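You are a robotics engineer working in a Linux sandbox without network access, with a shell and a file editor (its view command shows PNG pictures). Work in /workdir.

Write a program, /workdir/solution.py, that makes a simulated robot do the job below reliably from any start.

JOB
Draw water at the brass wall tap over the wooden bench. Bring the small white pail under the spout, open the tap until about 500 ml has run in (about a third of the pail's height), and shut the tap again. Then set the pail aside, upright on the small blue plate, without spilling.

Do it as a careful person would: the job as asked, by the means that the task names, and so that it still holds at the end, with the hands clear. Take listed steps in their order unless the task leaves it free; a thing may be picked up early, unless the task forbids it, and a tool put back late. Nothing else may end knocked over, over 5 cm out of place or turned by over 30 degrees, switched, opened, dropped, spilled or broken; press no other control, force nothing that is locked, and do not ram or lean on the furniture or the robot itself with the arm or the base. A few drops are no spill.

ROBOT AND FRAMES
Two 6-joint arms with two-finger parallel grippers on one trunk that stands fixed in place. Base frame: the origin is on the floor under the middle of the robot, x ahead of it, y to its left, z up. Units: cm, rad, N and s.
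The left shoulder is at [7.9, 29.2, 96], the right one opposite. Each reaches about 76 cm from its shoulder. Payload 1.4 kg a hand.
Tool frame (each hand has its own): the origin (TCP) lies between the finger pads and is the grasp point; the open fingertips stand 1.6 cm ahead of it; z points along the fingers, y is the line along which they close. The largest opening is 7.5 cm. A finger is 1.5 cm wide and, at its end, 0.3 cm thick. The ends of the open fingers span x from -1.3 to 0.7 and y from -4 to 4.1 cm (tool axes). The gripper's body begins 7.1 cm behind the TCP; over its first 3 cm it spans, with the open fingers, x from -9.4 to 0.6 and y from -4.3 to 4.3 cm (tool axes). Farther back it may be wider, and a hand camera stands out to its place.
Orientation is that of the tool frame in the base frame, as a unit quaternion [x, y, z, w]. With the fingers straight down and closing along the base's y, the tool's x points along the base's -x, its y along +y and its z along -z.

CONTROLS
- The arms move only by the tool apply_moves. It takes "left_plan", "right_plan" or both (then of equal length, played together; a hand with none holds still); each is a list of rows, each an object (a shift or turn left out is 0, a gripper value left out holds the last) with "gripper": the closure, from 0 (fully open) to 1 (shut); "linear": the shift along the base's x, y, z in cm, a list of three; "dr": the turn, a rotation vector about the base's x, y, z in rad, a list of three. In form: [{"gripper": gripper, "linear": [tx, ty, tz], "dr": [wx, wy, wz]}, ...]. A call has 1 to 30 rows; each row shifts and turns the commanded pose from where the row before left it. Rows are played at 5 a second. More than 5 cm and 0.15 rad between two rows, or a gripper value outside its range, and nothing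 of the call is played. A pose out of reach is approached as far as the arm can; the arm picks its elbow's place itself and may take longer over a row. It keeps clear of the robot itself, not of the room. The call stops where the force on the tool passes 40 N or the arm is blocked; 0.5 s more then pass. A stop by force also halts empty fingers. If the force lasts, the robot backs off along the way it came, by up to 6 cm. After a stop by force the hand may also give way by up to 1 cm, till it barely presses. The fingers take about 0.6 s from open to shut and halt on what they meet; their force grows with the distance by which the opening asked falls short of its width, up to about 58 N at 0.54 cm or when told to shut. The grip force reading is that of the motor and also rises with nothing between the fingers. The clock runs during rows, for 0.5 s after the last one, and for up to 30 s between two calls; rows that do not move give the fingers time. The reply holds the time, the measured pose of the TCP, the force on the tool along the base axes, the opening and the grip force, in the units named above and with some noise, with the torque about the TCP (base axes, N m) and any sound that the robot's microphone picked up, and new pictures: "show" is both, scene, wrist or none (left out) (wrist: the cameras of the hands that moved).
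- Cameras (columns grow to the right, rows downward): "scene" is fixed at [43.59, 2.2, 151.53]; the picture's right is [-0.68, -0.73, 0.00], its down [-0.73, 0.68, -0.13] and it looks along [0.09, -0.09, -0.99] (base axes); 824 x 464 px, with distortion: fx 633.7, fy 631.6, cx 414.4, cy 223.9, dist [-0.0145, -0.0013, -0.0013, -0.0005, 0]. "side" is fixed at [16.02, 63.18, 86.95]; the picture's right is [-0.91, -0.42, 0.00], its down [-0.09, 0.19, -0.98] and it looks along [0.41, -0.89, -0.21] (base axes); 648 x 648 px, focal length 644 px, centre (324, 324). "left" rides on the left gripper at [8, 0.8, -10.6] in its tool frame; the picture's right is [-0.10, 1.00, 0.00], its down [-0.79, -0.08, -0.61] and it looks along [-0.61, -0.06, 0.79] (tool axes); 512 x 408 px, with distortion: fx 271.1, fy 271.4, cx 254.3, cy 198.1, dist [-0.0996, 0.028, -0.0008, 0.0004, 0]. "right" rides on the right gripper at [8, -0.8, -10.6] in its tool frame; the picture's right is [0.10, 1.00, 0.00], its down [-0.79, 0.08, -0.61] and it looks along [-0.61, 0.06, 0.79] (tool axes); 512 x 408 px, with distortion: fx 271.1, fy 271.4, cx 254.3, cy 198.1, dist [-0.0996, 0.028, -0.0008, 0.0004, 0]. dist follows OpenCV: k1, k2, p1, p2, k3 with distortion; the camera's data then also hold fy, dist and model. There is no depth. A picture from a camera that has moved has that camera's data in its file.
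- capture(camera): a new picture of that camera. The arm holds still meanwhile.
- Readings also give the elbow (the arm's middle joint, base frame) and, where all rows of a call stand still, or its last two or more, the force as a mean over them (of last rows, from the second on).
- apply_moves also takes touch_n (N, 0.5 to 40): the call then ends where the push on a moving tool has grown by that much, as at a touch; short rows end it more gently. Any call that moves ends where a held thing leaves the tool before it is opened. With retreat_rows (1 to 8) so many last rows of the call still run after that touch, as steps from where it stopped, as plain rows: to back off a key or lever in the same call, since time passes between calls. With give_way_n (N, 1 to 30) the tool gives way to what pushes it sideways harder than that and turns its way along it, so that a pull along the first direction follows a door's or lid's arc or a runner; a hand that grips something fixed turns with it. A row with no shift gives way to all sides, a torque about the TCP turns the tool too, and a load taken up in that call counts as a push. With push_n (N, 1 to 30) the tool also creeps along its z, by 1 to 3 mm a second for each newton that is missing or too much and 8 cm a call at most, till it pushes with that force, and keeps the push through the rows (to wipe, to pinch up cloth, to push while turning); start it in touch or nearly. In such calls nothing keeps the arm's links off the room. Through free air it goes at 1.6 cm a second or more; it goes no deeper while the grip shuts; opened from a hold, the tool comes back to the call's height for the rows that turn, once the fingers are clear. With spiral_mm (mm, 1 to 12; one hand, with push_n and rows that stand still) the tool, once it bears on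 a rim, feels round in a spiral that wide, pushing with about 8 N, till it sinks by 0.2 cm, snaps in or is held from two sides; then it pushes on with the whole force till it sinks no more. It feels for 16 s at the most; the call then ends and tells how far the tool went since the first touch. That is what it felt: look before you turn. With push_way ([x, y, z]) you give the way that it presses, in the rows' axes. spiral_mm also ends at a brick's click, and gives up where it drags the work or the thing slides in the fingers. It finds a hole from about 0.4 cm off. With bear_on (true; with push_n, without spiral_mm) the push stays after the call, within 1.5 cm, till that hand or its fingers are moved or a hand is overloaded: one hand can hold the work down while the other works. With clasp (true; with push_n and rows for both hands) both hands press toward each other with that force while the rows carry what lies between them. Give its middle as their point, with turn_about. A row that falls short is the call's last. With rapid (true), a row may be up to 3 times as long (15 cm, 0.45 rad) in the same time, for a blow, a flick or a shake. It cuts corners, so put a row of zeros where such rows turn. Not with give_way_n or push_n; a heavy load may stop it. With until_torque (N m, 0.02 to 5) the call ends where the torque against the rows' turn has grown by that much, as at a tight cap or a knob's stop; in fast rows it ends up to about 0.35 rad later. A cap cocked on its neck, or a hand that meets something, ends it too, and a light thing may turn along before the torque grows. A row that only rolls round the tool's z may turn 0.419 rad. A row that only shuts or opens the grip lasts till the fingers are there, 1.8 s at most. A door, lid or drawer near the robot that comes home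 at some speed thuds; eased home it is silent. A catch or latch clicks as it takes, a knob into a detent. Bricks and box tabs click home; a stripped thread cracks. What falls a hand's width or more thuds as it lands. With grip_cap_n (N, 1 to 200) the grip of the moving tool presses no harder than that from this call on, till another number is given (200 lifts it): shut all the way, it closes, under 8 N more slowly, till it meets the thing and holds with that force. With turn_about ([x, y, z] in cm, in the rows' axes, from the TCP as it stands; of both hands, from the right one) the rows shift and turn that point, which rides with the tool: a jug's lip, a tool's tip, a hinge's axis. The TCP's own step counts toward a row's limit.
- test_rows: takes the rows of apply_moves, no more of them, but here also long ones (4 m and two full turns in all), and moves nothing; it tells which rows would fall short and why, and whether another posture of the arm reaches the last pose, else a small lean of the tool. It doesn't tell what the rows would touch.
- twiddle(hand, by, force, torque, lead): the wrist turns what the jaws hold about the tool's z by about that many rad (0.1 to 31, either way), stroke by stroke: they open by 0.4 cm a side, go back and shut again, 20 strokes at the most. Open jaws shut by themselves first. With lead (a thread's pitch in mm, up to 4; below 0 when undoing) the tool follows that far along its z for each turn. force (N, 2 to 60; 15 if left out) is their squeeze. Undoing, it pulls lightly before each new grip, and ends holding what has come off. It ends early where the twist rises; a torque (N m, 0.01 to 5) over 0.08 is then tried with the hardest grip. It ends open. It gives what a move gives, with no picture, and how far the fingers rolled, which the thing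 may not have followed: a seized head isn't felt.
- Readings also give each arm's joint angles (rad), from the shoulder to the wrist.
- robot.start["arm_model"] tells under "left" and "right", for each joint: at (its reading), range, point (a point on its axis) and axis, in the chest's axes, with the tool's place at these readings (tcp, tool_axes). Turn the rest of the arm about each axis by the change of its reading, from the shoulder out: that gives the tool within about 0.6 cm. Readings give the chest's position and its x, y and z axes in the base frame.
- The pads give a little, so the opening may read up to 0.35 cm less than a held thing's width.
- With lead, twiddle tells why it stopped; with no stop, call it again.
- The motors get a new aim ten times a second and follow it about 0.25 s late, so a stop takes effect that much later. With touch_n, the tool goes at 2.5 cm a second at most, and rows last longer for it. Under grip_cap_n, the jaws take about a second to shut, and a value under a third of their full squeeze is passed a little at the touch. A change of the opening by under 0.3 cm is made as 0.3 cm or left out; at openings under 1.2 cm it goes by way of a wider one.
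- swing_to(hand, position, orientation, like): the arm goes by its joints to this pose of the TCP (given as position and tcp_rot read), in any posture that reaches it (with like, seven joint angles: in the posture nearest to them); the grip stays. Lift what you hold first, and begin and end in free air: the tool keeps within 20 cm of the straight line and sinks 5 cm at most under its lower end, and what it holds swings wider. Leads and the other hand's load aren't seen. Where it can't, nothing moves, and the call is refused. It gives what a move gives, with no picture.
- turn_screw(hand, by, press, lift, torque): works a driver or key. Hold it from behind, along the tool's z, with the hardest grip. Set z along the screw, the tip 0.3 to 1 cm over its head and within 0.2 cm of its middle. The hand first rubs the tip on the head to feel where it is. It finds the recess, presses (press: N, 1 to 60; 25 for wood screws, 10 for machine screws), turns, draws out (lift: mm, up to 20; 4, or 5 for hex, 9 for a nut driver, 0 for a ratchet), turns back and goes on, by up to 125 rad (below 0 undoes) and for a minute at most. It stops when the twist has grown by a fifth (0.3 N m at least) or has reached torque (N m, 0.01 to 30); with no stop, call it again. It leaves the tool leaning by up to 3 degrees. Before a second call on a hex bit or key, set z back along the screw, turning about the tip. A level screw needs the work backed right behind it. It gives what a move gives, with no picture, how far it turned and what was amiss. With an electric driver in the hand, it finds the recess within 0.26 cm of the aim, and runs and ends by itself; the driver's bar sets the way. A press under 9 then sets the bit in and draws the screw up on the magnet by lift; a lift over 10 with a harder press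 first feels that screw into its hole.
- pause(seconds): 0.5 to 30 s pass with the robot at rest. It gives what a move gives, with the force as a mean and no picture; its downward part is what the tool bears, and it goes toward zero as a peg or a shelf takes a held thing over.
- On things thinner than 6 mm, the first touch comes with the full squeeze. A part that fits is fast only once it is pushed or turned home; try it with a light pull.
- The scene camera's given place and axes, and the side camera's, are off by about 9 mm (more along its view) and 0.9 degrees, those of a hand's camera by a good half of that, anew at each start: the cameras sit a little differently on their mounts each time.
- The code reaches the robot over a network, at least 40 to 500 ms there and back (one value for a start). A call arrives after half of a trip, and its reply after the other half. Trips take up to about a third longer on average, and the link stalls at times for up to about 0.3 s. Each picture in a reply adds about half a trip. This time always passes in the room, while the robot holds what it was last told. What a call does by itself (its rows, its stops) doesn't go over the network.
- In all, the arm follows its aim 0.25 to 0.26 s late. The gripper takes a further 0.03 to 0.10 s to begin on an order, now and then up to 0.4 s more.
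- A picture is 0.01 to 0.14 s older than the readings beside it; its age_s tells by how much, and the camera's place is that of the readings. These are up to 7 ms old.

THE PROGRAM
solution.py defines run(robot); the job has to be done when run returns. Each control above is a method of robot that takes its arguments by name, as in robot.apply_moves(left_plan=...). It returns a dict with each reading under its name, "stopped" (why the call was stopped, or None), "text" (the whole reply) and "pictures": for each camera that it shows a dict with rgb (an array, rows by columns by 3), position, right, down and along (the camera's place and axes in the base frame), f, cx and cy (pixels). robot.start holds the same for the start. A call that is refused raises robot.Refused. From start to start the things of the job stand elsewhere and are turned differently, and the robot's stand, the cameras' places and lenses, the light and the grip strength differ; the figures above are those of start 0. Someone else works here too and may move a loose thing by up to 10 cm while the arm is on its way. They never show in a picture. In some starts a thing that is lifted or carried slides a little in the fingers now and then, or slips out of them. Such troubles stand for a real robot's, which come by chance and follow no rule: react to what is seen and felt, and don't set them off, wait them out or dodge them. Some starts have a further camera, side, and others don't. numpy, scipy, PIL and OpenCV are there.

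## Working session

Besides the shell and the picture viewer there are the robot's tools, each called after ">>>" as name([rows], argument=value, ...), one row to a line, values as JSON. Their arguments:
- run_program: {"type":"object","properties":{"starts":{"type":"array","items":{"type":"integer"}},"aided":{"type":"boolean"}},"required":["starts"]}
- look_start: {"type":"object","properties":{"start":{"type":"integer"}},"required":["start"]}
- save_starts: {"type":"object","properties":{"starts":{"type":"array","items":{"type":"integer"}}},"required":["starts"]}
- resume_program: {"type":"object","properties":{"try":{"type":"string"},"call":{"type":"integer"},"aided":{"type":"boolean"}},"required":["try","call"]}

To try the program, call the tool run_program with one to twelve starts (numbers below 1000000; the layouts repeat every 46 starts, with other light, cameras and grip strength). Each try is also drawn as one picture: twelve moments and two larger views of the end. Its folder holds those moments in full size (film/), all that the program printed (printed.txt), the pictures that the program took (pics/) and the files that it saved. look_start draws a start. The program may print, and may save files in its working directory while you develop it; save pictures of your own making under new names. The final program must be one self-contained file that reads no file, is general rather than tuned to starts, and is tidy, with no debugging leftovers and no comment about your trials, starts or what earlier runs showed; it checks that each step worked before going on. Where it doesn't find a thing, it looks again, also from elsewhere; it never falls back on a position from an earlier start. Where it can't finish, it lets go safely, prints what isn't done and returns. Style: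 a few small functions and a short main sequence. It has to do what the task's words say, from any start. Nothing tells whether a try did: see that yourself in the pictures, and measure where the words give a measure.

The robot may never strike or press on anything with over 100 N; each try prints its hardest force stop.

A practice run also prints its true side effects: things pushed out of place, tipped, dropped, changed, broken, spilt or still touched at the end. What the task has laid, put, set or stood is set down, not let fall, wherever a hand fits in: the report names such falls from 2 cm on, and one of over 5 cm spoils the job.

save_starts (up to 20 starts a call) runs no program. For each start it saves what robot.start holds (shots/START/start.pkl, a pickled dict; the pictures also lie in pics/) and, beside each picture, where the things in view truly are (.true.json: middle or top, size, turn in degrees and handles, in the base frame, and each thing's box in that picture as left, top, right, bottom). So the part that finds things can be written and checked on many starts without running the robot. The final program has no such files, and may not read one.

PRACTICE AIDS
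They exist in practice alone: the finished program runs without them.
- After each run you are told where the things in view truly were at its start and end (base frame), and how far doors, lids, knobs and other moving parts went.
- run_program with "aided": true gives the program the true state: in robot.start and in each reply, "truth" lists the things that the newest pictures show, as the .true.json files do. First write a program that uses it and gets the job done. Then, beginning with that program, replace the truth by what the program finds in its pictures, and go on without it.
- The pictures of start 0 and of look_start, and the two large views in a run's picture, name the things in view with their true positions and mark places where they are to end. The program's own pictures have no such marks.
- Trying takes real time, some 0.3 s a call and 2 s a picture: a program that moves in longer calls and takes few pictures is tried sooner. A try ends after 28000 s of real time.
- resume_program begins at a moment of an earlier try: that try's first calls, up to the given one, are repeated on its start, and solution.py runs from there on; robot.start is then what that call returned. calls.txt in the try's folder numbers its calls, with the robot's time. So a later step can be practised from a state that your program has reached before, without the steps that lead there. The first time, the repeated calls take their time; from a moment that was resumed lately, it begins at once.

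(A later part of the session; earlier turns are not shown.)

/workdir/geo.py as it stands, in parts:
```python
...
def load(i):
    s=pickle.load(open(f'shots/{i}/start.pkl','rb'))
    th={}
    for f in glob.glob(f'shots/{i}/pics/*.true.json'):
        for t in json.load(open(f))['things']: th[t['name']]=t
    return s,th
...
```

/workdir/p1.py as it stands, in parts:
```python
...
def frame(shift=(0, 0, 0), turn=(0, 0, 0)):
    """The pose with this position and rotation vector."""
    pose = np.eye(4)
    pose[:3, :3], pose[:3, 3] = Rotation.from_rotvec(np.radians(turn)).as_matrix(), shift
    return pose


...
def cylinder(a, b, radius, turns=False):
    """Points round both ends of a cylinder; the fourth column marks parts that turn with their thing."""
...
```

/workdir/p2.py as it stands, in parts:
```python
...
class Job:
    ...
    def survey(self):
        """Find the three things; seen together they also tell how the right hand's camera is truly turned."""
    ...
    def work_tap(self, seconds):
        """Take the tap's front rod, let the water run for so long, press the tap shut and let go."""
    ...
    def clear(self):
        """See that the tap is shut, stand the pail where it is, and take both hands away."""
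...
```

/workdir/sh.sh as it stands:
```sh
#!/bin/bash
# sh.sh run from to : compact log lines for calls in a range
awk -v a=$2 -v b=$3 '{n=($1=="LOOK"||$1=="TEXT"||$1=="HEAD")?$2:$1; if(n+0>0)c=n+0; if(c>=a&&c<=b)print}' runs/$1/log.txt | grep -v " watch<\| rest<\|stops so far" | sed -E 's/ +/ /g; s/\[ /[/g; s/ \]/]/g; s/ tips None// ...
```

```bash
cd /workdir && cat vt.py; python rv.py 037_start10 165 171 176 && cat > clr.py <<'E'
import sys,pickle,glob,numpy as np
from vt import *
np.set_printoptions(precision=1,suppress=True,linewidth=200)
for r in sys.argv[1:]:
    try: L=pickle.load(open(f'{r}/log.pkl','rb'))
    except Exception: continue
    for e in L:
        if not e['who'].startswith('hold<carry'): continue
        t=e['truth']
        if 'small berry pail' not in t or 'tap head' not in t: continue
        tap,plate,pail=e['post']; P=frame(pail[:3],pail[3:]); c=np.array(t['small berry pail']['centre']); sp=np.array(t['tap head']['centre'][:2])+(-4.9,0)
        P[:3,3]=c+7*P[:3,2]
        rim=cylinder((0,0,0),(0,0,0),6.92,True)@P.T
        d=norm(rim[:,:2]-sp,axis=1); i=d.argmin()
        inside=norm(P[:2,3]-sp)<6.92*P[2,2]
        est=frame(pail[:3],pail[3:]); 
        if d[i]<2.5: print(r[5:],e['n'],e['who'][:16],'rim-spout %.1f'%(d[i]*(1 if inside else -1)),'rim z %.1f'%rim[i,2],'est dz %.1f'%((est[2,3]-7*est[2,2])-c[2]),'lean %.0f'%np.degrees(np.arccos(P[2,2])),t['small berry pail'].get('tilt'))
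E
python clr.py runs/037_* runs/032_*
```

```text
import sys,time; from p1 import *; from geo import pic,load; from mont import mont
np.set_printoptions(precision=2,suppress=True,linewidth=170)
def cam(p):
    C=np.eye(4); C[:3,:3]=Rotation.from_matrix(np.array([p['right'],p['down'],p['along']]).T).as_matrix(); C[:3,3]=p['position']; return C
def things(T,pl,pa,held=False,d=(0.01,8,8)):
    return [Thing('tap',tap_parts(),EDGE,[*T,TAP_Z,0,0,0],[d[0],d[0],.01,.01,.01,5]),
      Thing('plate',[cylinder((0,0,0),(0,0,0),PLATE_RADIUS)],EDGE,[*pl,PLATE_Z,0,0,0],[d[1],d[1],.01,.01,.01,.01]),
      Thing('pail',[cylinder((0,0,0),(0,0,0),RIM_RADIUS,True)],RIDGE,[*pa,0,0,0],[d[2],d[2],2,8,8,.01] if held else [d[2],d[2],.05,.3,.3,.01])]
def drawn(p,v,seen,z=1):
    K=np.r_[np.c_[np.diag(v.focal),v.centre],[[0,0,1]]]
    im=cv2.undistort(p['rgb'][:,:,::-1].copy(),K,np.array(p['dist'],float)); im=cv2.resize(im,None,fx=z,fy=z,interpolation=cv2.INTER_CUBIC)
    for t in seen:
        P,n=v.outline(t,t.state)
        for u in (v.pixels(t.place(P,t.state))+.5)*z: 
            if 0<=u[0]<im.shape[1] and 0<=u[1]<im.shape[0]: im[int(u[1]),int(u[0])]=(0,0,255) if t.name!='tap' else (0,255,0)
    return im
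if __name__=='__main__':
    P='runs/008_start4/pics/'; ims=[]
    for f,pa,held,d in [('003_right',(48,-15,59),0,(20,40,40)),('006_right',(48,-15,59),0,(20,40,40)),('009_right',(58,-21,59),0,(.01,8,8)),('013_right',(58,-21,59),0,(.01,8,8)),('033_right',(48,-10,59),0,(.01,8,8)),('037_left',(48,-10,59),0,(.01,8,8)),('040_left',(48,-10,59),0,(.01,8,8)),('058_right',(54,4,63),1,(.01,8,3)),('069_right',(61,2,62),1,(.01,8,3)),('075_right',(61,2,62),1,(.01,8,3)),('097_right',(61,2,62),1,(.01,8,3)),('152_right',(60,7,61),1,(.01,8,3))]:
        p=pic(P+f); t0=time.time(); C=cam(p); v=View(p,C)
        th=things((64,0) if d[0]>1 else (69.1,0),(48,0) if d[0]>1 else (58.5,7.9),pa,held,d)
        seen=recognise(v,th,[1.2]*3+[3]*3)
        print(f,v.shares,'%.1fs'%(time.time()-t0),'dp',v.camera[:3,3]-C[:3,3],'dr',turn_of(v.camera@inv(C)))
        for t in seen: print('     ',t.name,t.state)
        ims.append(drawn(p,v,seen))
    mont(ims,'v/a.png',3,512)
165 runs/037_start10/pics/200_right.png hold<carry<serve {'tap': 0.87, 'plate': 0.43, 'pail': 0.7}
171 runs/037_start10/pics/207_right.png hold<carry<serve {'tap': 0.89, 'plate': 0.41, 'pail': 0.68}
176 runs/037_start10/pics/212_right.png hold<carry<serve {'tap': 0.93, 'plate': 0.39, 'pail': 0.68}
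037_start10 56 hold<carry<fill rim-spout -1.3 rim z 64.2 est dz -0.4 lean 4 2
037_start10 63 hold<carry<fill rim-spout -0.9 rim z 61.6 est dz -0.4 lean 11 12
037_start10 65 hold<carry<fill rim-spout 0.3 rim z 61.4 est dz -0.7 lean 14 16
037_start10 68 hold<carry<fill rim-spout 1.8 rim z 61.9 est dz -0.0 lean 14 16
037_start10 165 hold<carry<serve rim-spout 2.4 rim z 62.1 est dz -0.4 lean 13 15
037_start10 171 hold<carry<serve rim-spout 1.0 rim z 61.7 est dz -0.4 lean 14 15
037_start10 176 hold<carry<serve rim-spout 0.9 rim z 61.8 est dz -0.6 lean 16 19
037_start10 211 hold<carry<serve rim-spout 0.6 rim z 60.9 est dz -0.1 lean 2 3
037_start10 216 hold<carry<serve rim-spout -2.3 rim z 61.8 est dz -0.5 lean 5 7
037_start14 54 hold<carry<fill rim-spout -2.0 rim z 63.4 est dz -0.7 lean 7 9
037_start14 59 hold<carry<fill rim-spout -1.1 rim z 62.1 est dz -0.7 lean 15 18
037_start14 61 hold<carry<fill rim-spout 0.5 rim z 61.4 est dz -0.8 lean 16 19
037_start14 63 hold<carry<fill rim-spout 1.9 rim z 62.6 est dz -0.3 lean 13 16
037_start14 155 hold<carry<serve rim-spout 2.2 rim z 61.2 est dz -0.4 lean 15 15
037_start14 158 hold<carry<serve rim-spout 0.8 rim z 61.4 est dz -0.3 lean 11 13
037_start14 161 hold<carry<serve rim-spout -1.0 rim z 61.3 est dz -0.4 lean 9 10
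037_start14 201 hold<carry<fill rim-spout 0.4 rim z 61.4 est dz -0.5 lean 10 12
037_start14 203 hold<carry<fill rim-spout -0.4 rim z 61.4 est dz -0.4 lean 8 10
037_start14 205 hold<carry<fill rim-spout 1.2 rim z 62.1 est dz -0.4 lean 7 11
037_start14 207 hold<carry<fill rim-spout 1.2 rim z 61.4 est dz -0.5 lean 10 13
037_start14 209 hold<carry<fill rim-spout 2.3 rim z 61.9 est dz -0.4 lean 10 12
037_start14 261 hold<carry<serve rim-spout 2.0 rim z 61.7 est dz -0.4 lean 11 14
037_start14 263 hold<carry<serve rim-spout 1.0 rim z 61.3 est dz -0.5 lean 11 13
037_start14 268 hold<carry<serve rim-spout -0.4 rim z 61.1 est dz -0.6 lean 9 11
037_start14 270 hold<carry<serve rim-spout -0.3 rim z 61.4 est dz -0.6 lean 7 9
037_start14 273 hold<carry<serve rim-spout -1.3 rim z 61.7 est dz -0.8 lean 2 4
037_start16 67 hold<carry<fill rim-spout -1.0 rim z 61.9 est dz -0.6 lean 11 14
037_start16 70 hold<carry<fill rim-spout 1.2 rim z 62.1 est dz -0.3 lean 8 12
037_start16 72 hold<carry<fill rim-spout 1.7 rim z 60.7 est dz -0.2 lean 7 10
037_start16 198 hold<carry<serve rim-spout 1.4 rim z 61.5 est dz -0.1 lean 7 10
037_start16 201 hold<carry<serve rim-spout 0.7 rim z 61.7 est dz -0.4 lean 10 13
037_start16 205 hold<carry<serve rim-spout 0.6 rim z 61.2 est dz -0.4 lean 13 15
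037_start16 208 hold<carry<serve rim-spout -1.0 rim z 61.9 est dz -0.5 lean 11 13
037_start18 51 hold<carry<fill rim-spout -1.4 rim z 62.7 est dz -0.3 lean 6 8
037_start18 56 hold<carry<fill rim-spout -1.3 rim z 62.2 est dz -0.6 lean 13 16
037_start18 58 hold<carry<fill rim-spout 0.7 rim z 62.0 est dz 0.1 lean 10 15
037_start18 61 hold<carry<fill rim-spout 0.9 rim z 61.1 est dz -0.5 lean 14 17
037_start18 64 hold<carry<fill rim-spout 1.7 rim z 61.5 est dz -0.2 lean 8 13
037_start18 160 hold<carry<serve rim-spout 2.5 rim z 61.9 est dz -0.1 lean 8 10
037_start18 164 hold<carry<serve rim-spout 0.9 rim z 61.0 est dz -0.3 lean 8 10
037_start18 172 hold<carry<serve rim-spout -1.3 rim z 59.6 est dz -0.5 lean 9 9
037_start18 176 hold<carry<serve rim-spout -0.3 rim z 60.8 est dz -0.2 lean 2 3
037_start24 51 hold<carry<fill rim-spout -2.1 rim z 62.5 est dz -0.2 lean 3 5
037_start24 56 hold<carry<fill rim-spout -1.2 rim z 62.2 est dz -0.5 lean 9 12
037_start24 58 hold<carry<fill rim-spout 0.6 rim z 61.4 est dz -0.1 lean 7 10
037_start24 160 hold<carry<serve rim-spout 2.1 rim z 59.9 est dz 0.0 lean 5 7
037_start24 164 hold<carry<serve rim-spout 1.4 rim z 61.2 est dz -0.1 lean 6 8
037_start24 166 hold<carry<serve rim-spout -0.1 rim z 61.2 est dz -0.2 lean 7 10
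037_start3 66 hold<carry<fill rim-spout -1.0 rim z 61.7 est dz -0.4 lean 7 9
037_start3 69 hold<carry<fill rim-spout 0.8 rim z 61.3 est dz -0.1 lean 0 1
037_start3 71 hold<carry<fill rim-spout 2.2 rim z 60.3 est dz -0.2 lean 1 1
037_start3 184 hold<carry<serve rim-spout 2.3 rim z 60.7 est dz -0.1 lean 1 0
037_start3 187 hold<carry<serve rim-spout 1.0 rim z 61.4 est dz -0.1 lean 1 1
037_start3 191 hold<carry<serve rim-spout -0.9 rim z 61.6 est dz -0.3 lean 9 11
037_start31 59 hold<carry<fill rim-spout -1.0 rim z 61.7 est dz -0.5 lean 9 12
037_start31 61 hold<carry<fill rim-spout 0.8 rim z 61.6 est dz -0.5 lean 14 17
037_start31 65 hold<carry<fill rim-spout 2.3 rim z 62.1 est dz 0.1 lean 14 17
037_start31 161 hold<carry<serve rim-spout 1.6 rim z 61.3 est dz -0.0 lean 16 18
037_start31 163 hold<carry<serve rim-spout 0.5 rim z 61.0 est dz -0.1 lean 14 18
037_start31 166 hold<carry<serve rim-spout -1.0 rim z 61.0 est dz -0.3 lean 11 13
037_start33 90 hold<carry<fill rim-spout -1.1 rim z 61.6 est dz -0.5 lean 10 12
037_start33 93 hold<carry<fill rim-spout 0.8 rim z 61.2 est dz -0.3 lean 12 13
037_start33 96 hold<carry<fill rim-spout 2.1 rim z 62.0 est dz -0.2 lean 8 11
037_start33 98 hold<carry<fill rim-spout 1.8 rim z 61.3 est dz -0.3 lean 12 13
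037_start36 55 hold<carry<fill rim-spout -1.7 rim z 62.8 est dz -0.5 lean 9 11
037_start36 62 hold<carry<fill rim-spout -1.4 rim z 62.1 est dz -0.8 lean 19 21
037_start36 65 hold<carry<fill rim-spout -0.4 rim z 61.6 est dz -0.4 lean 21 23
037_start36 67 hold<carry<fill rim-spout -0.1 rim z 61.3 est dz -0.2 lean 21 23
037_start36 70 hold<carry<fill rim-spout 1.9 rim z 61.3 est dz -0.4 lean 14 16
037_start36 173 hold<carry<serve rim-spout 1.8 rim z 60.9 est dz -0.3 lean 17 18
037_start36 176 hold<carry<serve rim-spout 0.8 rim z 60.7 est dz -0.3 lean 18 19
037_start36 180 hold<carry<serve rim-spout -0.3 rim z 61.1 est dz -0.4 lean 15 15
037_start36 184 hold<carry<serve rim-spout -0.8 rim z 61.3 est dz -0.3 lean 8 8
037_start36 187 hold<carry<serve rim-spout -1.6 rim z 61.3 est dz -0.2 lean 1 2
037_start4 58 hold<carry<fill rim-spout -0.8 rim z 61.5 est dz 0.1 lean 8 10
037_start4 61 hold<carry<fill rim-spout -0.3 rim z 61.4 est dz 0.1 lean 7 10
037_start4 64 hold<carry<fill rim-spout 0.6 rim z 60.7 est dz 0.3 lean 11 13
037_start4 67 hold<carry<fill rim-spout 1.8 rim z 61.2 est dz -0.1 lean 11 12
037_start4 190 hold<carry<serve rim-spout -0.1 rim z 61.1 est dz -0.2 lean 8 10
037_start4 192 hold<carry<serve rim-spout 0.6 rim z 61.4 est dz -0.2 lean 9 12
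037_start4 195 hold<carry<serve rim-spout -0.3 rim z 61.2 est dz 0.1 lean 8 9
037_start41 63 hold<carry<fill rim-spout -1.2 rim z 61.7 est dz -0.1 lean 9 13
037_start41 65 hold<carry<fill rim-spout 0.4 rim z 61.1 est dz -0.1 lean 10 14
037_start41 67 hold<carry<fill rim-spout 1.6 rim z 61.3 est dz -0.0 lean 10 13
037_start5 48 hold<carry<fill rim-spout -2.1 rim z 63.3 est dz -0.5 lean 3 5
037_start5 52 hold<carry<fill rim-spout -1.2 rim z 62.2 est dz -0.5 lean 10 11
037_start5 54 hold<carry<fill rim-spout 1.2 rim z 61.6 est dz -0.2 lean 6 7
037_start5 56 hold<carry<fill rim-spout 2.3 rim z 61.1 est dz -0.0 lean 1 2
037_start5 125 hold<carry<serve rim-spout 1.7 rim z 61.4 est dz 0.0 lean 0 1
032_start0 58 hold<carry<fill rim-spout -2.3 rim z 62.9 est dz -0.2 lean 1 0
032_start0 64 hold<carry<fill rim-spout -0.8 rim z 61.6 est dz -0.2 lean 10 11
032_start0 66 hold<carry<fill rim-spout 0.9 rim z 61.4 est dz 0.1 lean 6 8
032_start0 68 hold<carry<fill rim-spout 2.2 rim z 60.6 est dz 0.2 lean 2 2
032_start0 137 hold<carry<serve rim-spout 2.3 rim z 61.3 est dz 0.0 lean 0 1
032_start29 66 hold<carry<fill rim-spout -1.9 rim z 62.1 est dz -0.4 lean 8 10
032_start29 73 hold<carry<fill rim-spout -1.2 rim z 62.2 est dz -0.8 lean 20 20
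032_start29 77 hold<carry<fill rim-spout -0.3 rim z 61.3 est dz -0.6 lean 20 22
032_start29 81 hold<carry<fill rim-spout 2.0 rim z 61.8 est dz -0.1 lean 14 15
032_start29 149 hold<carry<serve rim-spout 2.3 rim z 61.8 est dz -0.2 lean 16 17
032_start29 154 hold<carry<serve rim-spout 1.3 rim z 61.5 est dz -0.3 lean 16 17
032_start29 157 hold<carry<serve rim-spout 0.6 rim z 61.2 est dz -0.4 lean 14 15
032_start29 160 hold<carry<serve rim-spout -0.7 rim z 61.1 est dz -0.6 lean 9 10
032_start29 164 hold<carry<serve rim-spout -1.9 rim z 61.1 est dz -0.3 lean 4 4
032_start3 59 hold<carry<fill rim-spout -1.9 rim z 62.0 est dz 0.0 lean 4 2
032_start3 67 hold<carry<fill rim-spout -0.8 rim z 61.6 est dz -0.5 lean 9 11
032_start3 69 hold<carry<fill rim-spout 0.7 rim z 61.4 est dz -0.2 lean 5 7
032_start3 72 hold<carry<fill rim-spout 1.0 rim z 61.3 est dz -0.3 lean 7 9
032_start3 74 hold<carry<fill rim-spout 1.8 rim z 59.8 est dz -0.2 lean 2 3
032_start3 190 hold<carry<serve rim-spout 1.3 rim z 59.2 est dz -0.2 lean 0 2
032_start3 194 hold<carry<serve rim-spout 0.5 rim z 59.4 est dz -0.4 lean 6 7
032_start3 200 hold<carry<serve rim-spout 0.5 rim z 58.9 est dz -0.6 lean 8 11
032_start3 235 hold<carry<serve rim-spout -2.1 rim z 59.1 est dz -0.3 lean 5 6
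032_start36 64 hold<carry<fill rim-spout -1.9 rim z 62.4 est dz -0.6 lean 9 10
032_start36 68 hold<carry<fill rim-spout -1.2 rim z 62.5 est dz -0.7 lean 17 19
032_start36 72 hold<carry<fill rim-spout -0.3 rim z 61.4 est dz -0.3 lean 20 23
032_start36 76 hold<carry<fill rim-spout 2.1 rim z 61.0 est dz -0.5 lean 17 17
032_start36 80 hold<carry<fill rim-spout 1.9 rim z 61.4 est dz -0.3 lean 13 14
032_start36 170 hold<carry<serve rim-spout 1.9 rim z 61.5 est dz -0.2 lean 18 18
032_start36 175 hold<carry<serve rim-spout 1.6 rim z 62.1 est dz 0.0 lean 14 15
032_start36 178 hold<carry<serve rim-spout 0.7 rim z 60.9 est dz -0.1 lean 18 19
032_start36 181 hold<carry<serve rim-spout 0.2 rim z 60.9 est dz -0.2 lean 13 14
032_start36 185 hold<carry<serve rim-spout -0.8 rim z 60.7 est dz -0.1 lean 9 9
032_start36 188 hold<carry<serve rim-spout -1.4 rim z 60.8 est dz 0.0 lean 3 3
032_start4 57 hold<carry<fill rim-spout -1.5 rim z 61.8 est dz -0.0 lean 3 2
032_start4 70 hold<carry<fill rim-spout -1.5 rim z 62.4 est dz -0.8 lean 9 12
032_start4 72 hold<carry<fill rim-spout -0.7 rim z 61.5 est dz -0.6 lean 11 12
032_start4 74 hold<carry<fill rim-spout 0.9 rim z 61.6 est dz -0.5 lean 9 12
032_start4 76 hold<carry<fill rim-spout 2.4 rim z 61.7 est dz -0.0 lean 8 9
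032_start4 146 hold<carry<serve rim-spout 2.1 rim z 61.2 est dz -0.1 lean 9 12
032_start4 149 hold<carry<serve rim-spout 1.0 rim z 61.5 est dz -0.3 lean 10 12
032_start4 152 hold<carry<serve rim-spout -1.0 rim z 61.5 est dz -0.4 lean 10 12
032_start5 48 hold<carry<fill rim-spout -2.1 rim z 62.3 est dz -0.4 lean 6 8
032_start5 52 hold<carry<fill rim-spout -1.4 rim z 62.2 est dz -0.5 lean 9 12
032_start5 56 hold<carry<fill rim-spout 1.0 rim z 61.4 est dz -0.2 lean 7 8
032_start5 59 hold<carry<fill rim-spout 2.1 rim z 61.1 est dz -0.1 lean 1 1
032_start5 162 hold<carry<serve rim-spout 2.0 rim z 60.0 est dz -0.2 lean 2 4
032_start5 165 hold<carry<serve rim-spout 2.4 rim z 60.6 est dz -0.2 lean 1 3
```

View /workdir/v/a.png

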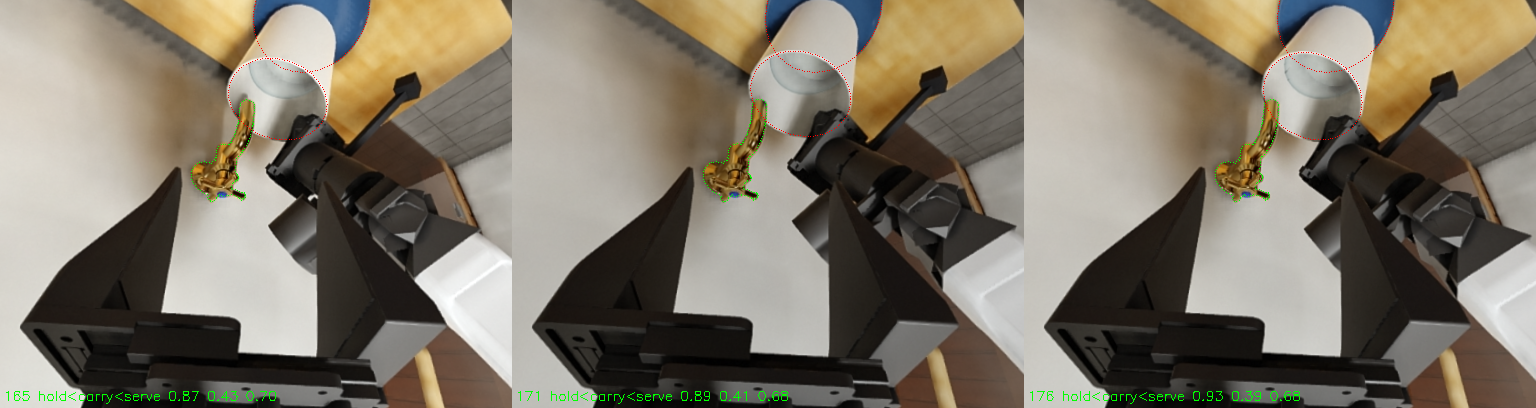

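```bash
cd /workdir && ./sh.sh 037_start33 60 135 230
```

```text
 60 r grip 7.5 -> 7.5 0.0
 63 l grip 6 -> 6.0 0.0
 64 l t122.8 approach<take<fetch to [41.53 -7.45 69.73] err [0.25 0.11 0.48] [-0. -0.3 0.6] F [-2.8, 4.1, 1.2] w 6.0 el 1.468 ht -53/29 lag [-0.3 -0.1 -0.4 0.1 0.3 -0.5]
LOOK 65 left t123.6 approach<take<fetch {'tap': 0.82, 'plate': 0.18, 'pail': 0.81} fix [0.33 -2.21 0.45] [-1.06 -4.61 1.44] tips [-0.4 -0.07 -0.59]
 head 0.0 (true 0.0) pail [43.05 -10.84 51.94] lean 1.6 true [42.4, -10.7, 52.0] 0
 66 l t126.3 approach<take<fetch to [42.78 -4.94 63.49] err [-0.43 -0.29 0.05] [-0.2 0.3 -1.1] F [-3.4, 2.8, 4.0] w 6.0 el 1.382 ht -46/25 lag [0.1 0.2 -0.5 0.2 0. 0.6]
LOOK 67 left t127.1 approach<take<fetch {'tap': 0.08, 'plate': 0.5, 'pail': 0.75} fix [0.62 -2.28 0.28] [-0.54 -3.99 0.64] tips [-0.4 -0.09 -0.57]
 plate [51.29 1.94] true [51.1, 1.8, 46.2] pail [43.16 -10.61 51.84] lean 1.0 true [42.4, -10.7, 52.0] 0
 68 l t131.3 take<fetch to [47.41 -5.27 55.39] err [0.19 0.04 0.02] [-0.4 0.3 0.7] F [-2.4, 1.8, 4.0] w 6.0 el 1.454 ht -33/54 lag [-0.2 -0. -0. 0.4 -0.3 -0.7]
 69 l grip 0 -> 0.91 59.2
 70 l t134.2 take<fetch to [47.65 -5.33 57.92] err [-0.96 0.91 -1.85] [1.7 1.6 0.1] F [1.6, -2.3, -4.6] w 0.91 el 1.532 ht -33/52 lag [0.7 -0.9 1.8 -1.4 -1.6 -0.5]
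 71 l t136.0 take<fetch to [47.65 -5.33 57.92] err [0.06 0.01 0.08] [0.2 -0.1 -0.] F [1.5, -1.9, -4.5] w 0.54 el 1.539 ht -33/54 lag [0.7 -0.9 1.7 -1.6 -1.6 -0.5]
 72 l t138.1 take<fetch to [47.66 -5.36 61.83] err [0.19 -0.04 -0.01] [0. -0.1 0.] F [1.9, -0.9, -1.7] w 0.53 el 1.648 ht -34/55 lag [0.5 -0.8 1.7 -1.6 -1.5 -0.5]
 73 l t139.9 carry<fill to [47.92 -3.37 61.85] err [-0.31 -0.15 -0.01] [0.3 0.3 -0.5] F [1.8, -2.5, -5.0] w 0.53 el 1.714 ht -31/54 lag [0.8 -0.7 1.7 -1.9 -1.8 0.]
 74 l t141.7 carry<fill to [47.98 -1.37 61.87] err [0.06 -0.04 0.05] [0. -0.3 -0.1] F [1.4, -1.2, -4.2] w 0.53 el 1.768 ht -28/55 lag [0.7 -0.7 1.7 -1.8 -1.6 0.1]
 75 l t143.4 carry<fill to [48.4 0.3 61.9] err [-0.11 -0.03 0.07] [-0.2 0.2 0.1] F [1.0, -1.5, -3.2] w 0.53 el 1.806 ht -26/55 lag [0.8 -0.6 1.6 -1.5 -1.9 -0.]
 76 l t145.2 carry<fill to [48.76 2. 61.87] err [0.09 -0.01 0.01] [0.1 -0.2 -0.1] F [0.7, -1.5, -5.4] w 0.53 el 1.827 ht -23/55 lag [0.7 -0.6 1.6 -1.6 -1.7 0.]
 77 l t146.8 carry<fill to [49.43 3.33 61.88] err [-0.08 0.01 -0.11] [0.2 0.2 0.1] F [0.3, -0.7, -3.5] w 0.53 el 1.838 ht -21/55 lag [0.8 -0.6 1.7 -1.7 -1.9 -0.]
 78 l t148.6 carry<fill to [50.01 4.65 61.87] err [0.04 0.1 -0.01] [0. -0.1 0.3] F [0.6, -0.2, -2.2] w 0.53 el 1.847 ht -19/55 lag [0.8 -0.7 1.7 -1.7 -1.8 -0.3]
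 79 l t150.5 carry<fill to [51.51 6.67 61.61] err [-0.15 -0.05 0.16] [-0.3 -0.2 -0.1] F [-2.8, 0.8, -2.1] w 0.53 el 1.796 ht -15/51 lag [0.9 -0.7 1.5 -1.3 -1.7 -0.2]
 80 l t152.3 hold<carry to [52.42 7.27 60.97] err [0.51 -0.34 0.95] [-0.4 -0.6 0.1] F [-1.2, 1.4, 2.0] w 0.53 el 1.754 ht -14/53 lag [0.4 -0.3 0.6 -0.9 -1. -0.3]
 81 l t153.8 hold<carry to [52.42 7.27 60.97] err [0.06 -0.03 0.01] [-0.1 -0. -0.1] F [-1.5, 0.2, 1.7] w 0.53 el 1.754 ht -15/52 lag [0.4 -0.3 0.6 -0.8 -1. -0.2]
 82 l t155.4 hold<carry to [53.48 7.91 60.17] err [-0.14 0.15 -0.1] [0.1 0.6 0.] F [-1.2, 0.3, 2.6] w 0.53 el 1.716 ht -13/53 lag [0.5 -0.5 0.7 -0.9 -1.7 -0.3]
LOOK 84 right t158.9 hold<carry<fill {'tap': 0.85, 'plate': 0.45, 'pail': 0.82} fix [0.03 -1.25 0.14] [-1.7 1.38 -3.64]
 head 0.0 (true 0.0) plate [51.51 1.93] true [51.1, 1.8, 46.2] pail [52.76 1.42 53.99] lean 3.7 true [51.9, 0.8, 54.6] 3
 85 l t161.2 hold<carry to [52.05 7.77 61.47] err [-0.23 0.44 -0.97] [0.2 0.5 0.2] F [0.2, 0.8, -3.9] w 0.53 el 1.785 ht -10/53 lag [0.7 -0.9 1.7 -1.1 -2.1 -0.6]
 86 l t162.7 hold<carry to [52.05 7.77 61.47] err [0.15 -0.18 0.2] [-0. -0.6 0.1] F [1.4, -0.5, -3.1] w 0.53 el 1.791 ht -11/54 lag [0.6 -0.7 1.5 -1.1 -1.5 -0.7]
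LOOK 87 right t163.5 hold<carry<fill {'tap': 0.84, 'plate': 0.45, 'pail': 0.7} fix [0.09 -1.24 0.08] [-1.69 1.38 -3.64]
 head 0.0 (true 0.0) plate [51.56 1.92] true [51.1, 1.8, 46.2] pail [51.97 1.55 55.18] lean 0.8 true [51.0, 1.0, 55.7] 1
 88 l t165.9 hold<carry to [53. 6.84 62.1] err [-0.27 0.18 -0.16] [-0.1 0.5 -0.1] F [-0.2, 1.2, -2.6] w 0.53 el 1.703 ht -9/49 lag [0.9 -0.9 1.6 -1. -2. -0.6]
 89 l t167.9 hold<carry to [53.84 6.06 62.54] err [0.02 -0.05 -0.02] [0.1 -0.1 0.1] F [-0.8, 1.3, -1.8] w 0.53 el 1.56 ht -6/45 lag [0.8 -0.9 1.7 -1.1 -1.8 -0.7]
LOOK 90 right t168.6 hold<carry<fill {'tap': 0.83, 'plate': 0.47, 'pail': 0.68} fix [-0.02 -1.25 0.17] [-1.71 1.38 -3.63]
 head 0.0 (true 0.0) plate [51.44 1.92] true [51.1, 1.8, 46.2] pail [52.68 0.81 55.37] lean 10.0 true [51.8, 0.2, 55.9] 12
 91 l t171.0 hold<carry to [55.16 4.98 62.51] err [-0.43 0.46 0.24] [1.6 0.9 -0.3] F [-2.3, 2.1, 1.6] w 0.53 el 1.454 ht -5/43 lag [1.3 -1.3 1.4 -2.7 -2.7 -0.4]
 92 l t172.5 hold<carry to [55.16 4.98 62.51] err [0.08 -0.04 -0.06] [0.3 0. 0.3] F [-5.7, 3.2, 2.4] w 0.53 el 1.426 ht -6/44 lag [1.2 -1.3 1.5 -3. -2.8 -0.7]
LOOK 93 right t173.3 hold<carry<fill {'tap': 0.77, 'plate': 0.46, 'pail': 0.68} fix [-0.14 -1.31 0.24] [-1.68 1.39 -3.65]
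 head 0.0 (true 0.0) plate [51.31 1.88] true [51.1, 1.8, 46.2] pail [53.56 -0.35 55.52] lean 12.1 true [53.0, -0.9, 55.8] 13
 94 l t175.4 hold<carry to [56.42 4.25 62.41] err [1.06 -0.87 1.15] [-1.8 -2.4 -0.2] F [-1.6, 0.5, 1.4] w 0.5 el 1.349 ht -9/47 lag [0.1 -0.4 0.3 -1.1 -0.4 -0.3]
 95 l t177.2 hold<carry to [56.42 4.25 62.41] err [0.03 -0.15 0.16] [-0.7 -0.3 0.1] F [0.8, 0.9, 0.4] w 0.5 el 1.365 ht -8/45 lag [0.1 -0.3 0.1 -0.4 -0.1 -0.3]
LOOK 96 right t177.9 hold<carry<fill {'tap': 0.77, 'plate': 0.4, 'pail': 0.72} fix [-0.07 -1.26 0.16] [-1.74 1.37 -3.64]
 head 0.0 (true 0.0) plate [51.36 1.8] true [51.1, 1.8, 46.2] pail [54.94 -2.05 55.79] lean 7.7 true [54.2, -2.3, 56.0] 11
 97 l t180.2 hold<carry to [56.52 4.64 62.66] err [-0.2 -0.16 -0.22] [-0.7 0.1 0.] F [-3.8, 2.5, 3.4] w 0.5 el 1.328 ht -6/43 lag [0.3 -0.1 0.4 0.1 -0.3 -0.4]
LOOK 98 right t180.9 hold<carry<fill {'tap': 0.75, 'plate': 0.45, 'pail': 0.62} fix [-0.22 -1.31 0.26] [-1.71 1.38 -3.65]
 head 0.0 (true 0.0) plate [51.25 1.85] true [51.1, 1.8, 46.2] pail [54.4 -1.21 55.54] lean 11.5 true [53.8, -1.6, 55.8] 13
 99 l t183.4 hold<carry to [56.89 4.17 61.92] err [0.12 0.14 0.07] [0.9 0.3 -0.] F [0.1, -0.4, 1.2] w 0.5 el 1.368 ht -8/47 lag [0.1 -0.2 0.3 -0.7 -0.6 -0.3]
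 100 l t185.6 hold<carry to [57.48 3.83 61.39] err [-0.07 0.05 -0.23] [0.5 0.2 0.] F [-0.5, -0.5, 1.5] w 0.5 el 1.405 ht -11/52 lag [0.2 -0.3 0.5 -1.2 -0.9 -0.3]
LOOK 101 right t186.3 hold<carry<fill {'tap': 0.78, 'plate': 0.44, 'pail': 0.62} fix [-0.1 -1.26 0.18] [-1.71 1.38 -3.65]
 head 0.0 (true 0.0) plate [51.38 1.84] true [51.1, 1.8, 46.2] pail [56.25 -2.5 55.22] lean 2.4 true [55.9, -3.0, 55.2] 2
 102 l t189.1 hold<fill to [58. 3.7 61.16] err [0.15 -0.09 0.11] [-0.7 0. 0.2] F [-2.6, 0.9, 3.1] w 0.5 el 1.433 ht -16/57 lag [0.1 -0.2 0.4 -0.5 -0.8 -0.5]
 103 l t191.0 hold<fill to [58.62 3.47 61.22] err [-0.18 -0.01 -0.2] [0.2 0.3 0.2] F [-0.3, -0.4, 1.1] w 0.5 el 1.443 ht -19/62 lag [0.2 -0.2 0.6 -0.8 -1.1 -0.8]
 104 l t193.2 hold<fill to [59.25 3.19 61.32] err [-0.21 0.19 -0.47] [0.3 0.5 -0.3] F [-3.0, 2.0, 1.5] w 0.5 el 1.424 ht -23/67 lag [0.4 -0.4 1.1 -1. -1.7 -0.5]
LOOK 106 right t195.2 hold<fill {'tap': 0.95, 'plate': 0.42, 'pail': 0.72} fix [-0.47 -0.99 0.38] [-1.72 1.39 -3.59]
 head -0.0 (true 0.0) plate [51.39 1.86] true [51.1, 1.8, 46.2] pail [57.66 -4.53 56.59] lean 15.7 true [57.6, -4.3, 56.0] 13
 107 l t197.4 hold<fill to [59.28 3.66 61.42] err [-0.37 0.34 -1.02] [-0. 0.7 -0.] F [0.9, -0.9, -3.6] w 0.38 el 1.431 ht -22/66 lag [0.8 -0.7 2.1 -1. -2.3 -0.5]
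 108 l t199.0 hold<fill to [59.28 3.66 61.42] err [0.17 0.03 0.24] [0. -0.3 -0.1] F [1.6, -0.5, -4.2] w 0.38 el 1.438 ht -21/67 lag [0.6 -0.8 1.9 -1. -2. -0.4]
LOOK 109 right t199.7 hold<fill {'tap': 0.95, 'plate': 0.46, 'pail': 0.69} fix [-0.42 -0.98 0.35] [-1.74 1.39 -3.59]
 head -0.0 (true 0.0) plate [51.43 1.87] true [51.1, 1.8, 46.2] pail [59.2 -2.74 55.78] lean 14.1 true [58.3, -3.3, 56.3] 12
 110 l t202.0 hold<fill to [58.58 2.73 62.07] err [0.1 0.24 0.01] [0.4 -0.3 0.6] F [-1.7, 0.7, -0.9] w 0.38 el 1.471 ht -23/66 lag [0.5 -1. 1.9 -1.5 -1.7 -0.9]
LOOK 111 right t202.8 hold<fill {'tap': 0.93, 'plate': 0.43, 'pail': 0.7} fix [-0.39 -1.01 0.34] [-1.72 1.39 -3.6]
 head -0.0 (true 0.0) plate [51.38 1.83] true [51.1, 1.8, 46.2] pail [57.37 -4.79 57.73] lean 14.9 true [57.3, -4.5, 57.1] 12
 112 l t205.1 hold<fill to [59.27 3.45 61.43] err [0.3 -0.57 1.08] [-1. -0.4 -0.5] F [-1.9, -0.1, 2.5] w 0.37 el 1.438 ht -23/67 lag [0.3 -0.3 0.8 -0.5 -1.3 -0.5]
 113 l t206.6 hold<fill to [59.27 3.45 61.43] err [-0.16 -0.01 -0.14] [0.1 0.4 -0.1] F [-2.5, 1.4, 2.9] w 0.37 el 1.435 ht -22/66 lag [0.4 -0.3 0.9 -0.6 -1.6 -0.4]
LOOK 114 right t207.4 hold<fill {'tap': 0.93, 'plate': 0.44, 'pail': 0.73} fix [-0.43 -1.01 0.4] [-1.73 1.38 -3.59]
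 head -0.0 (true 0.0) plate [51.39 1.88] true [51.1, 1.8, 46.2] pail [58.37 -3.32 55.58] lean 12.4 true [57.7, -3.9, 56.0] 12
TROUBLE 207.4 the pail did not get to its place
 116 l t215.4 set_down<clear to [57.82 3.7 59.01] err [1.27 0.1 1.11] [-0.9 -3.7 0.3] F [-0.6, 1.1, -0.1] w 0.37 el 1.337 ht -12/57 lag [-0.9 -0.4 -0.2 0.5 2. -0.8]
 117 l t216.7 relax<set_down<clear to [59.09 3.8 60.12] err [0.2 0.19 -0.01] [0.2 0.1 0.5] F [-3.1, 0.9, 3.1] w 0.37 el 1.33 ht -12/57 lag [-0.2 -0.2 0. -0.2 -0.1 -0.5]
 118 l grip 4.5 -> 4.46 0.1
 119 l t219.8 let_go<set_down<clear to [54.13 4.84 67.05] err [-0.29 0.39 -1.27] [0.4 0.9 0.] F [4.8, -2.4, -6.7] w 4.46 el 1.775 ht -12/56 lag [0.1 -0.6 1.3 -0.6 -1. -0.5]
 120 l grip 7.5 -> 7.47 0.1
LOOK 125 right t229.9 survey<_run_code {'tap': 0.95, 'plate': 0.85, 'pail': 0.17} fix [-0.65 -0.91 0.89] [-2.44 1.38 -3.4]
 head -0.0 (true 0.0) plate [50.93 1.39] true [51.1, 1.8, 46.2] 
LOOK 127 right t234.5 survey<_run_code {'tap': 0.77, 'plate': 0.83, 'pail': 0.27} fix [-0.21 -0.92 0.77] [-2.96 1.59 -3.27]
 head 0.0 (true 0.0) plate [51.01 1.48] true [51.1, 1.8, 46.2] 
LOOK 129 right t239.6 survey<_run_code {'tap': 0.18, 'plate': 0.76, 'pail': 0.27} fix [-0.17 -0.55 1.21] [-2.01 1.76 -2.65]
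 plate [50.98 1.36] true [51.1, 1.8, 46.2] 
LOOK 131 right t244.8 survey<_run_code {'tap': 0.79, 'plate': 0.86, 'pail': 0.55} fix [0.4 -1.26 0.43] [-2.53 1.47 -3.32]
 head 0.0 (true 0.0) plate [51.14 1.73] true [51.1, 1.8, 46.2] pail [41.02 7.31 54.42] lean 5.8 true [60.7, -6.1, 53.5] 18
 133 l grip 6 -> 5.97 0.0
 134 l t253.8 approach<take<fetch to [44.68 14.69 71.26] err [-0.15 0.21 0.15] [0.3 0.1 0.8] F [-5.6, 2.4, 2.9] w 5.97 el 1.785 ht -69/25 lag [-0.1 -0.5 0.1 -0.4 0.2 -1.4]
LOOK 135 left t254.5 approach<take<fetch {'tap': 0.89, 'plate': 0.86, 'pail': 0.21} fix [-0.8 -1.45 0.91] [1.4 -5.59 2.]
 head 0.0 (true 0.0) plate [50.94 2.78] true [51.1, 1.8, 46.2] 
TROUBLE 254.5 the pail is not where it was
```

```bash
cd /workdir && grep -h "TEXT.*block" runs/037_start*/log.txt | cut -c1-200; ./sh.sh 037_start4 150 161 230; echo; ./sh.sh 037_start3 122 129 230;  ./sh.sh 037_start3 148 154 230; echo; ./sh.sh 037_start16 148 157 230; cat lagq.py
```

```text
    TEXT 157 stopped in row 6 (left hand): the arm was blocked; the commanded pose is now the measured one ['stopped in row 6 (left hand): the arm was blocked; the commanded pose is now the measured o
    TEXT 129 stopped in row 5 (left hand): the arm was blocked; the commanded pose is now the measured one ['stopped in row 5 (left hand): the arm was blocked; the commanded pose is now the measured o
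    TEXT 154 stopped in row 5 (left hand): the arm was blocked; the commanded pose is now the measured one ['stopped in row 5 (left hand): the arm was blocked; the commanded pose is now the measured o
    TEXT 161 stopped in row 7 (left hand): the arm was blocked; the commanded pose is now the measured one ['stopped in row 7 (left hand): the arm was blocked; the commanded pose is now the measured o
 150 r t280.3 let_go<work_tap<fill to [61.16 0.25 79.43] err [0.05 -0.12 -0.16] [0.3 -0.3 -0.2] F [1.0, -0.2, -2.4] w 4.52 el 1.466 ht 2/69 lag [0.8 0.6 1.9 0.5 -1.6 -0.1]
 151 r grip 7.5 -> 7.52 0.0
 152 r t282.9 face_tap<check_shut<fi to [59.1 -0.85 74.42] err [0.37 0.55 1.84] [1.4 -1.2 -0.] F [1.6, -0.2, 1.3] w 7.52 el 1.555 ht 3/70 lag [0.4 0. 0. -0.9 -0.5 -0.]
 153 r t284.2 face_tap<check_shut<fi to [59.1 -0.85 74.42] err [-0.04 0.11 0.18] [0. -0.2 0.3] F [-0.5, -1.4, 1.3] w 7.52 el 1.559 ht 2/69 lag [0.5 -0.1 -0.2 -0.9 -0.2 -0.3]
LOOK 154 right t285.1 face_tap<check_shut<fill {'tap': 0.78} fix [0.01 0.09 0.51] [3.43 -4.43 -3.33]
 head 2.6 (true -0.0) 
LEVEL head 2.6
 155 l t287.3 hold<fill to [65.99 7.37 58.13] err [-0.65 0.54 -0.98] [1.4 1.1 0.5] F [10.6, -3.0, -14.5] w 0.8 el 0.904 ht -20/57 lag [4.7 -2.6 7.9 -6.7 -11.4 -0.6]
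 156 l t289.0 hold<fill to [65.99 7.37 58.13] err [0.05 -0.01 -0.26] [0.1 0.1 0.1] F [9.6, -2.2, -14.5] w 0.8 el 0.869 ht -21/59 lag [4.7 -2.6 8.2 -6.9 -11.4 -0.5]
LOOK 158 right t293.3 hold<fill {'tap': 0.93, 'plate': 0.56, 'pail': 0.62} fix [0.02 -0.14 1.45] [-0.3 -1.58 -3.4]
 head -0.0 (true -0.0) plate [57.81 7.4] true [58.5, 7.9, 46.2] pail [62.88 0.48 56.78] lean 15.3 true [63.3, 1.0, 55.8] 13
LOOK 159 right t294.8 measure<fill {'tap': 0.92, 'plate': 0.56, 'pail': 0.64} fix [-0.07 -0.17 1.53] [-0.31 -1.6 -3.4]
 head -0.0 (true -0.0) plate [57.75 7.41] true [58.5, 7.9, 46.2] pail [62.79 0.46 56.84] lean 15.2 true [63.3, 1.0, 55.8] 13
LEVEL 25.7 s, timed 537, gauge 585 (0.064)
 160 l t297.4 hold<fill to [65.5 7.87 57.62] err [-0.27 0.02 -0.03] [-0.1 -0.1 -0.7] F [6.3, -2.2, -11.4] w 0.8 el 0.904 ht -18/55 lag [5. -2.6 8.2 -6.6 -11.6 -0.]
 TEXT 161 stopped in row 7 (left hand): the arm was blocked; the commanded pose is now the measured one ['stopped in row 7 (left hand): the arm was blocked; the commanded pose is now the measured one']
 161 l t300.0 hold<fill to [64.99 8.34 57.45] err [-1.09 0.85 -0.67] [2.4 1.9 -0.2] F [-5.2, 2.5, 4.9] w 0.8 el 0.918 ht -13/49 lag [0. 0. 0. -0. -0. -0.]
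TROUBLE 300.0 the left arm stopped: stopped in row 7 (left hand): the arm was blocked; the commanded pose is now the measured one

 122 r t261.0 let_go<work_tap<fill to [60.73 0.48 79.32] err [-0.1 -0.59 -1.66] [-0.3 1.5 0.] F [5.2, 1.8, -3.9] w 4.54 el 1.536 ht 4/69 lag [0.1 0.1 1.5 0.7 -1. -0.8]
 123 r t262.5 let_go<work_tap<fill to [60.73 0.48 79.32] err [0.08 0.09 0.13] [0.5 -0.2 0.1] F [-0.7, -0.8, -0.9] w 4.54 el 1.536 ht 4/71 lag [0.1 -0. 1.3 0.2 -0.7 -0.9]
 124 r grip 7.5 -> 7.5 0.0
 125 r t265.6 face_tap<check_shut<fi to [58.61 -0.46 74.38] err [0.32 0.19 1.65] [1.1 -1.2 0.2] F [1.3, -0.1, 1.4] w 7.5 el 1.606 ht 3/71 lag [-0.2 -0.2 -0.4 -1. 0.5 -0.7]
 126 r t267.1 face_tap<check_shut<fi to [58.61 -0.46 74.38] err [-0.17 -0.13 -0.29] [-0.3 0.1 -0.2] F [-3.6, -3.3, 2.2] w 7.5 el 1.595 ht 2/70 lag [-0.1 -0.1 -0.1 -0.6 0.4 -0.5]
LOOK 127 right t268.1 face_tap<check_shut<fill {'tap': 0.81} fix [-0.44 -2.28 0.56] [-1.9 -2.83 -1.5]
 head -1.4 (true -0.0) 
LEVEL head -1.4
 128 l t270.4 hold<fill to [65.1 6.98 57.72] err [-0.63 0.34 -1.03] [0.4 0.9 -0.3] F [10.1, -4.2, -16.4] w 0.78 el 0.981 ht -17/61 lag [3.9 -2.2 7. -5.1 -9.6 -0.5]
 TEXT 129 stopped in row 5 (left hand): the arm was blocked; the commanded pose is now the measured one ['stopped in row 5 (left hand): the arm was blocked; the commanded pose is now the measured one']
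 129 l t272.9 hold<fill to [65.1 6.98 57.72] err [-0.92 0.61 -1.42] [2.1 2.5 0.1] F [-1.6, 1.7, 0.0] w 0.78 el 0.974 ht -16/59 lag [0. 0. 0. 0. 0. -0.]
TROUBLE 272.9 the left arm stopped: stopped in row 5 (left hand): the arm was blocked; the commanded pose is now the measured one
 148 l grip 0 -> 1.09 55.6
 149 l t324.2 take<fetch to [68.37 6.05 61.18] err [-2.84 1.51 -4.82] [3.6 6. 0.1] F [10.2, -3.3, -12.3] w 1.08 el 0.829 ht -7/60 lag [2.5 -1.4 4.7 -4. -5.2 0.1]
 150 l t326.1 take<fetch to [65.47 7.57 57.06] err [-0.55 0.23 -0.72] [0.8 1. 0.1] F [6.9, -3.5, -12.3] w 1.08 el 0.869 ht -7/57 lag [3.1 -1.6 5.4 -4.7 -6.2 0.1]
 151 l t328.1 take<fetch to [65.47 7.57 57.06] err [-0.52 0.26 -0.72] [0.6 1.4 0.1] F [-3.2, 1.9, -5.8] w 1.08 el 0.86 ht -7/57 lag [3.6 -1.9 6.2 -5.3 -7.6 -0.]
 152 l t330.1 take<fetch to [65.47 7.57 57.06] err [-0.27 0.16 -0.46] [0.5 1.1 0.2] F [-8.7, 3.4, 1.3] w 1.08 el 0.85 ht -7/57 lag [3.9 -2. 6.6 -5.9 -8.6 -0.3]
 153 l t332.0 hold<carry to [64.64 8.26 57.11] err [-0.29 -0.17 -0.53] [0.2 0.5 -0.1] F [2.4, -1.7, -8.3] w 1.08 el 0.956 ht -7/58 lag [4.1 -1.9 7.1 -6.1 -9.1 -0.2]
 TEXT 154 stopped in row 5 (left hand): the arm was blocked; the commanded pose is now the measured one ['stopped in row 5 (left hand): the arm was blocked; the commanded pose is now the measured one']
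 154 l t334.4 hold<carry to [64.64 8.26 57.11] err [-0.71 0.41 -0.91] [1.6 2. -0.7] F [0.8, -0.3, -1.9] w 1.06 el 0.972 ht -7/56 lag [0. 0. 0. -0. 0. -0.]
TROUBLE 334.4 the left arm stopped: stopped in row 5 (left hand): the arm was blocked; the commanded pose is now the measured one

 148 r t271.6 work_tap<fill to [65.52 6.8 74.55] err [-0.19 -1.07 -0.06] [-3.5 1.7 0.9] F [-15.0, -12.6, 8.0] w 1.1 el 0.602 ht -6/70 lag [-0.1 0.9 -0.1 3.5 -1. 0.7]
 149 r t272.8 work_tap<fill to [65.5 5.25 74.55] err [0.04 0.15 -0.02] [-0.1 -0.9 -1.2] F [6.6, 6.9, -1.6] w 1.01 el 0.833 ht -1/72 lag [-0.1 0.7 -0. 3.7 0.1 2.]
 150 r grip 4.5 -> 4.52 0.1
 151 r t276.2 let_go<work_tap<fill to [59.59 6.17 79.91] err [-0.01 -0.2 -1.21] [-0.3 1.1 0.4] F [8.3, 7.6, -4.6] w 4.52 el 1.326 ht 2/71 lag [0.1 0.1 1.6 0.8 -1.3 -0.2]
 152 r grip 7.5 -> 7.51 0.0
 153 r t278.6 face_tap<check_shut<fi to [57.78 5.16 75.37] err [0.52 0.52 2.13] [2. -1.5 -0.2] F [2.9, 2.4, -0.4] w 7.51 el 1.403 ht 1/72 lag [-0.4 -0.4 -0.6 -1.5 0.3 0.1]
 154 r t279.9 face_tap<check_shut<fi to [57.78 5.16 75.37] err [-0.16 -0.08 -0.43] [-0.5 0.1 -0.1] F [-4.1, -4.1, 4.0] w 7.51 el 1.407 ht 1/71 lag [-0.3 -0.4 -0.2 -1. 0.1 0.2]
LOOK 155 right t280.8 face_tap<check_shut<fill {'tap': 0.84} fix [0.66 -2.14 -0.37] [-2.33 -1.72 -0.2]
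 head -0.0 (true -0.0) 
LEVEL head -0.0
 156 l t282.8 hold<fill to [64.61 11.59 59.77] err [-0.72 0.39 -1.47] [1.2 1.5 0.6] F [0.0, -0.4, -7.3] w 1.12 el 1.243 ht -18/69 lag [3.6 -1.5 6.9 -5.2 -9.5 -1.]
 TEXT 157 stopped in row 6 (left hand): the arm was blocked; the commanded pose is now the measured one ['stopped in row 6 (left hand): the arm was blocked; the commanded pose is now the measured one']
 157 l t285.2 hold<fill to [64.61 11.59 59.77] err [-0.89 0.44 -1.93] [1.6 2.6 0.2] F [1.1, -1.4, -2.0] w 1.12 el 1.232 ht -18/68 lag [0. 0. 0. 0. -0. 0.]
TROUBLE 285.2 the left arm stopped: stopped in row 6 (left hand): the arm was blocked; the commanded pose is now the measured one
import re,sys,pickle,numpy as np,kin
from sol_dev import *
np.set_printoptions(precision=3,suppress=True,linewidth=200)
st=pickle.load(open('shots/0/start.pkl','rb')); M=st['arm_model']['left']
def q_of(T):
    q,e=kin.ik(M,T[:3,3],T[:3,:3],[0.5,1.6,0,1.2,-0.6,1.57,0.1]); return np.array(q)
def case(name,pos,h,t,lag):
    T=aim(pos,h,t)@frame(turn=(0,0,0)); C=changed(T,np.array(lag,float))
    print(name,'%.1f %.1f'%(norm(lag[:3]),norm(lag[3:])),q_of(T),q_of(C)-q_of(T))
case('5/111 ok ',(60.1,6.8,58.4),-23,68,[3.7,-1.9,6.9,-5.9,-9.7,-0.2])
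case('5/112 ok ',(60.7,6.7,59.0),-23,69,[3.9,-2.2,7.6,-6.5,-10.5,-0.4])
case('5/113 BLK',(60.7,6.7,59.0),-23,69,[4.13,-2.48,8.33,-7.1,-11.3,-0.4])
case('35/1 ok  ',(61,6.4,59.66),-23,69.8,[3.82,-2.2,7.67,-6.7,-10.6,-0.4])
case('35/2 BLK ',(61,6.4,59.66),-23,69.8,[4.05,-2.48,8.4,-7.3,-11.4,-0.4])
case('3/136 ok ',(64,7.4,58.2),-16,52,[4.7,-2.5,7.4,-6.1,-10.1,0])
case('3/137 BLK',(64,7.4,58.2),-16,52,[4.98,-2.61,7.95,-6.4,-10.5,-0.1])
case('4/142 ok ',(63,9,59.9),-7,44,[4.5,-2.5,6.8,-6.1,-9.2,0.3])
```

```bash
cd /workdir && cat p1.py p2.py > solution.py && cat >> solution.py <<'E'


def run(robot):
    job = Job(robot)
    job.survey()
    job.work_tap(10)
    print("seconds", job.seconds)
    job.clear()
E
cat dbg.py >> solution.py
```

```text
(no output)
```

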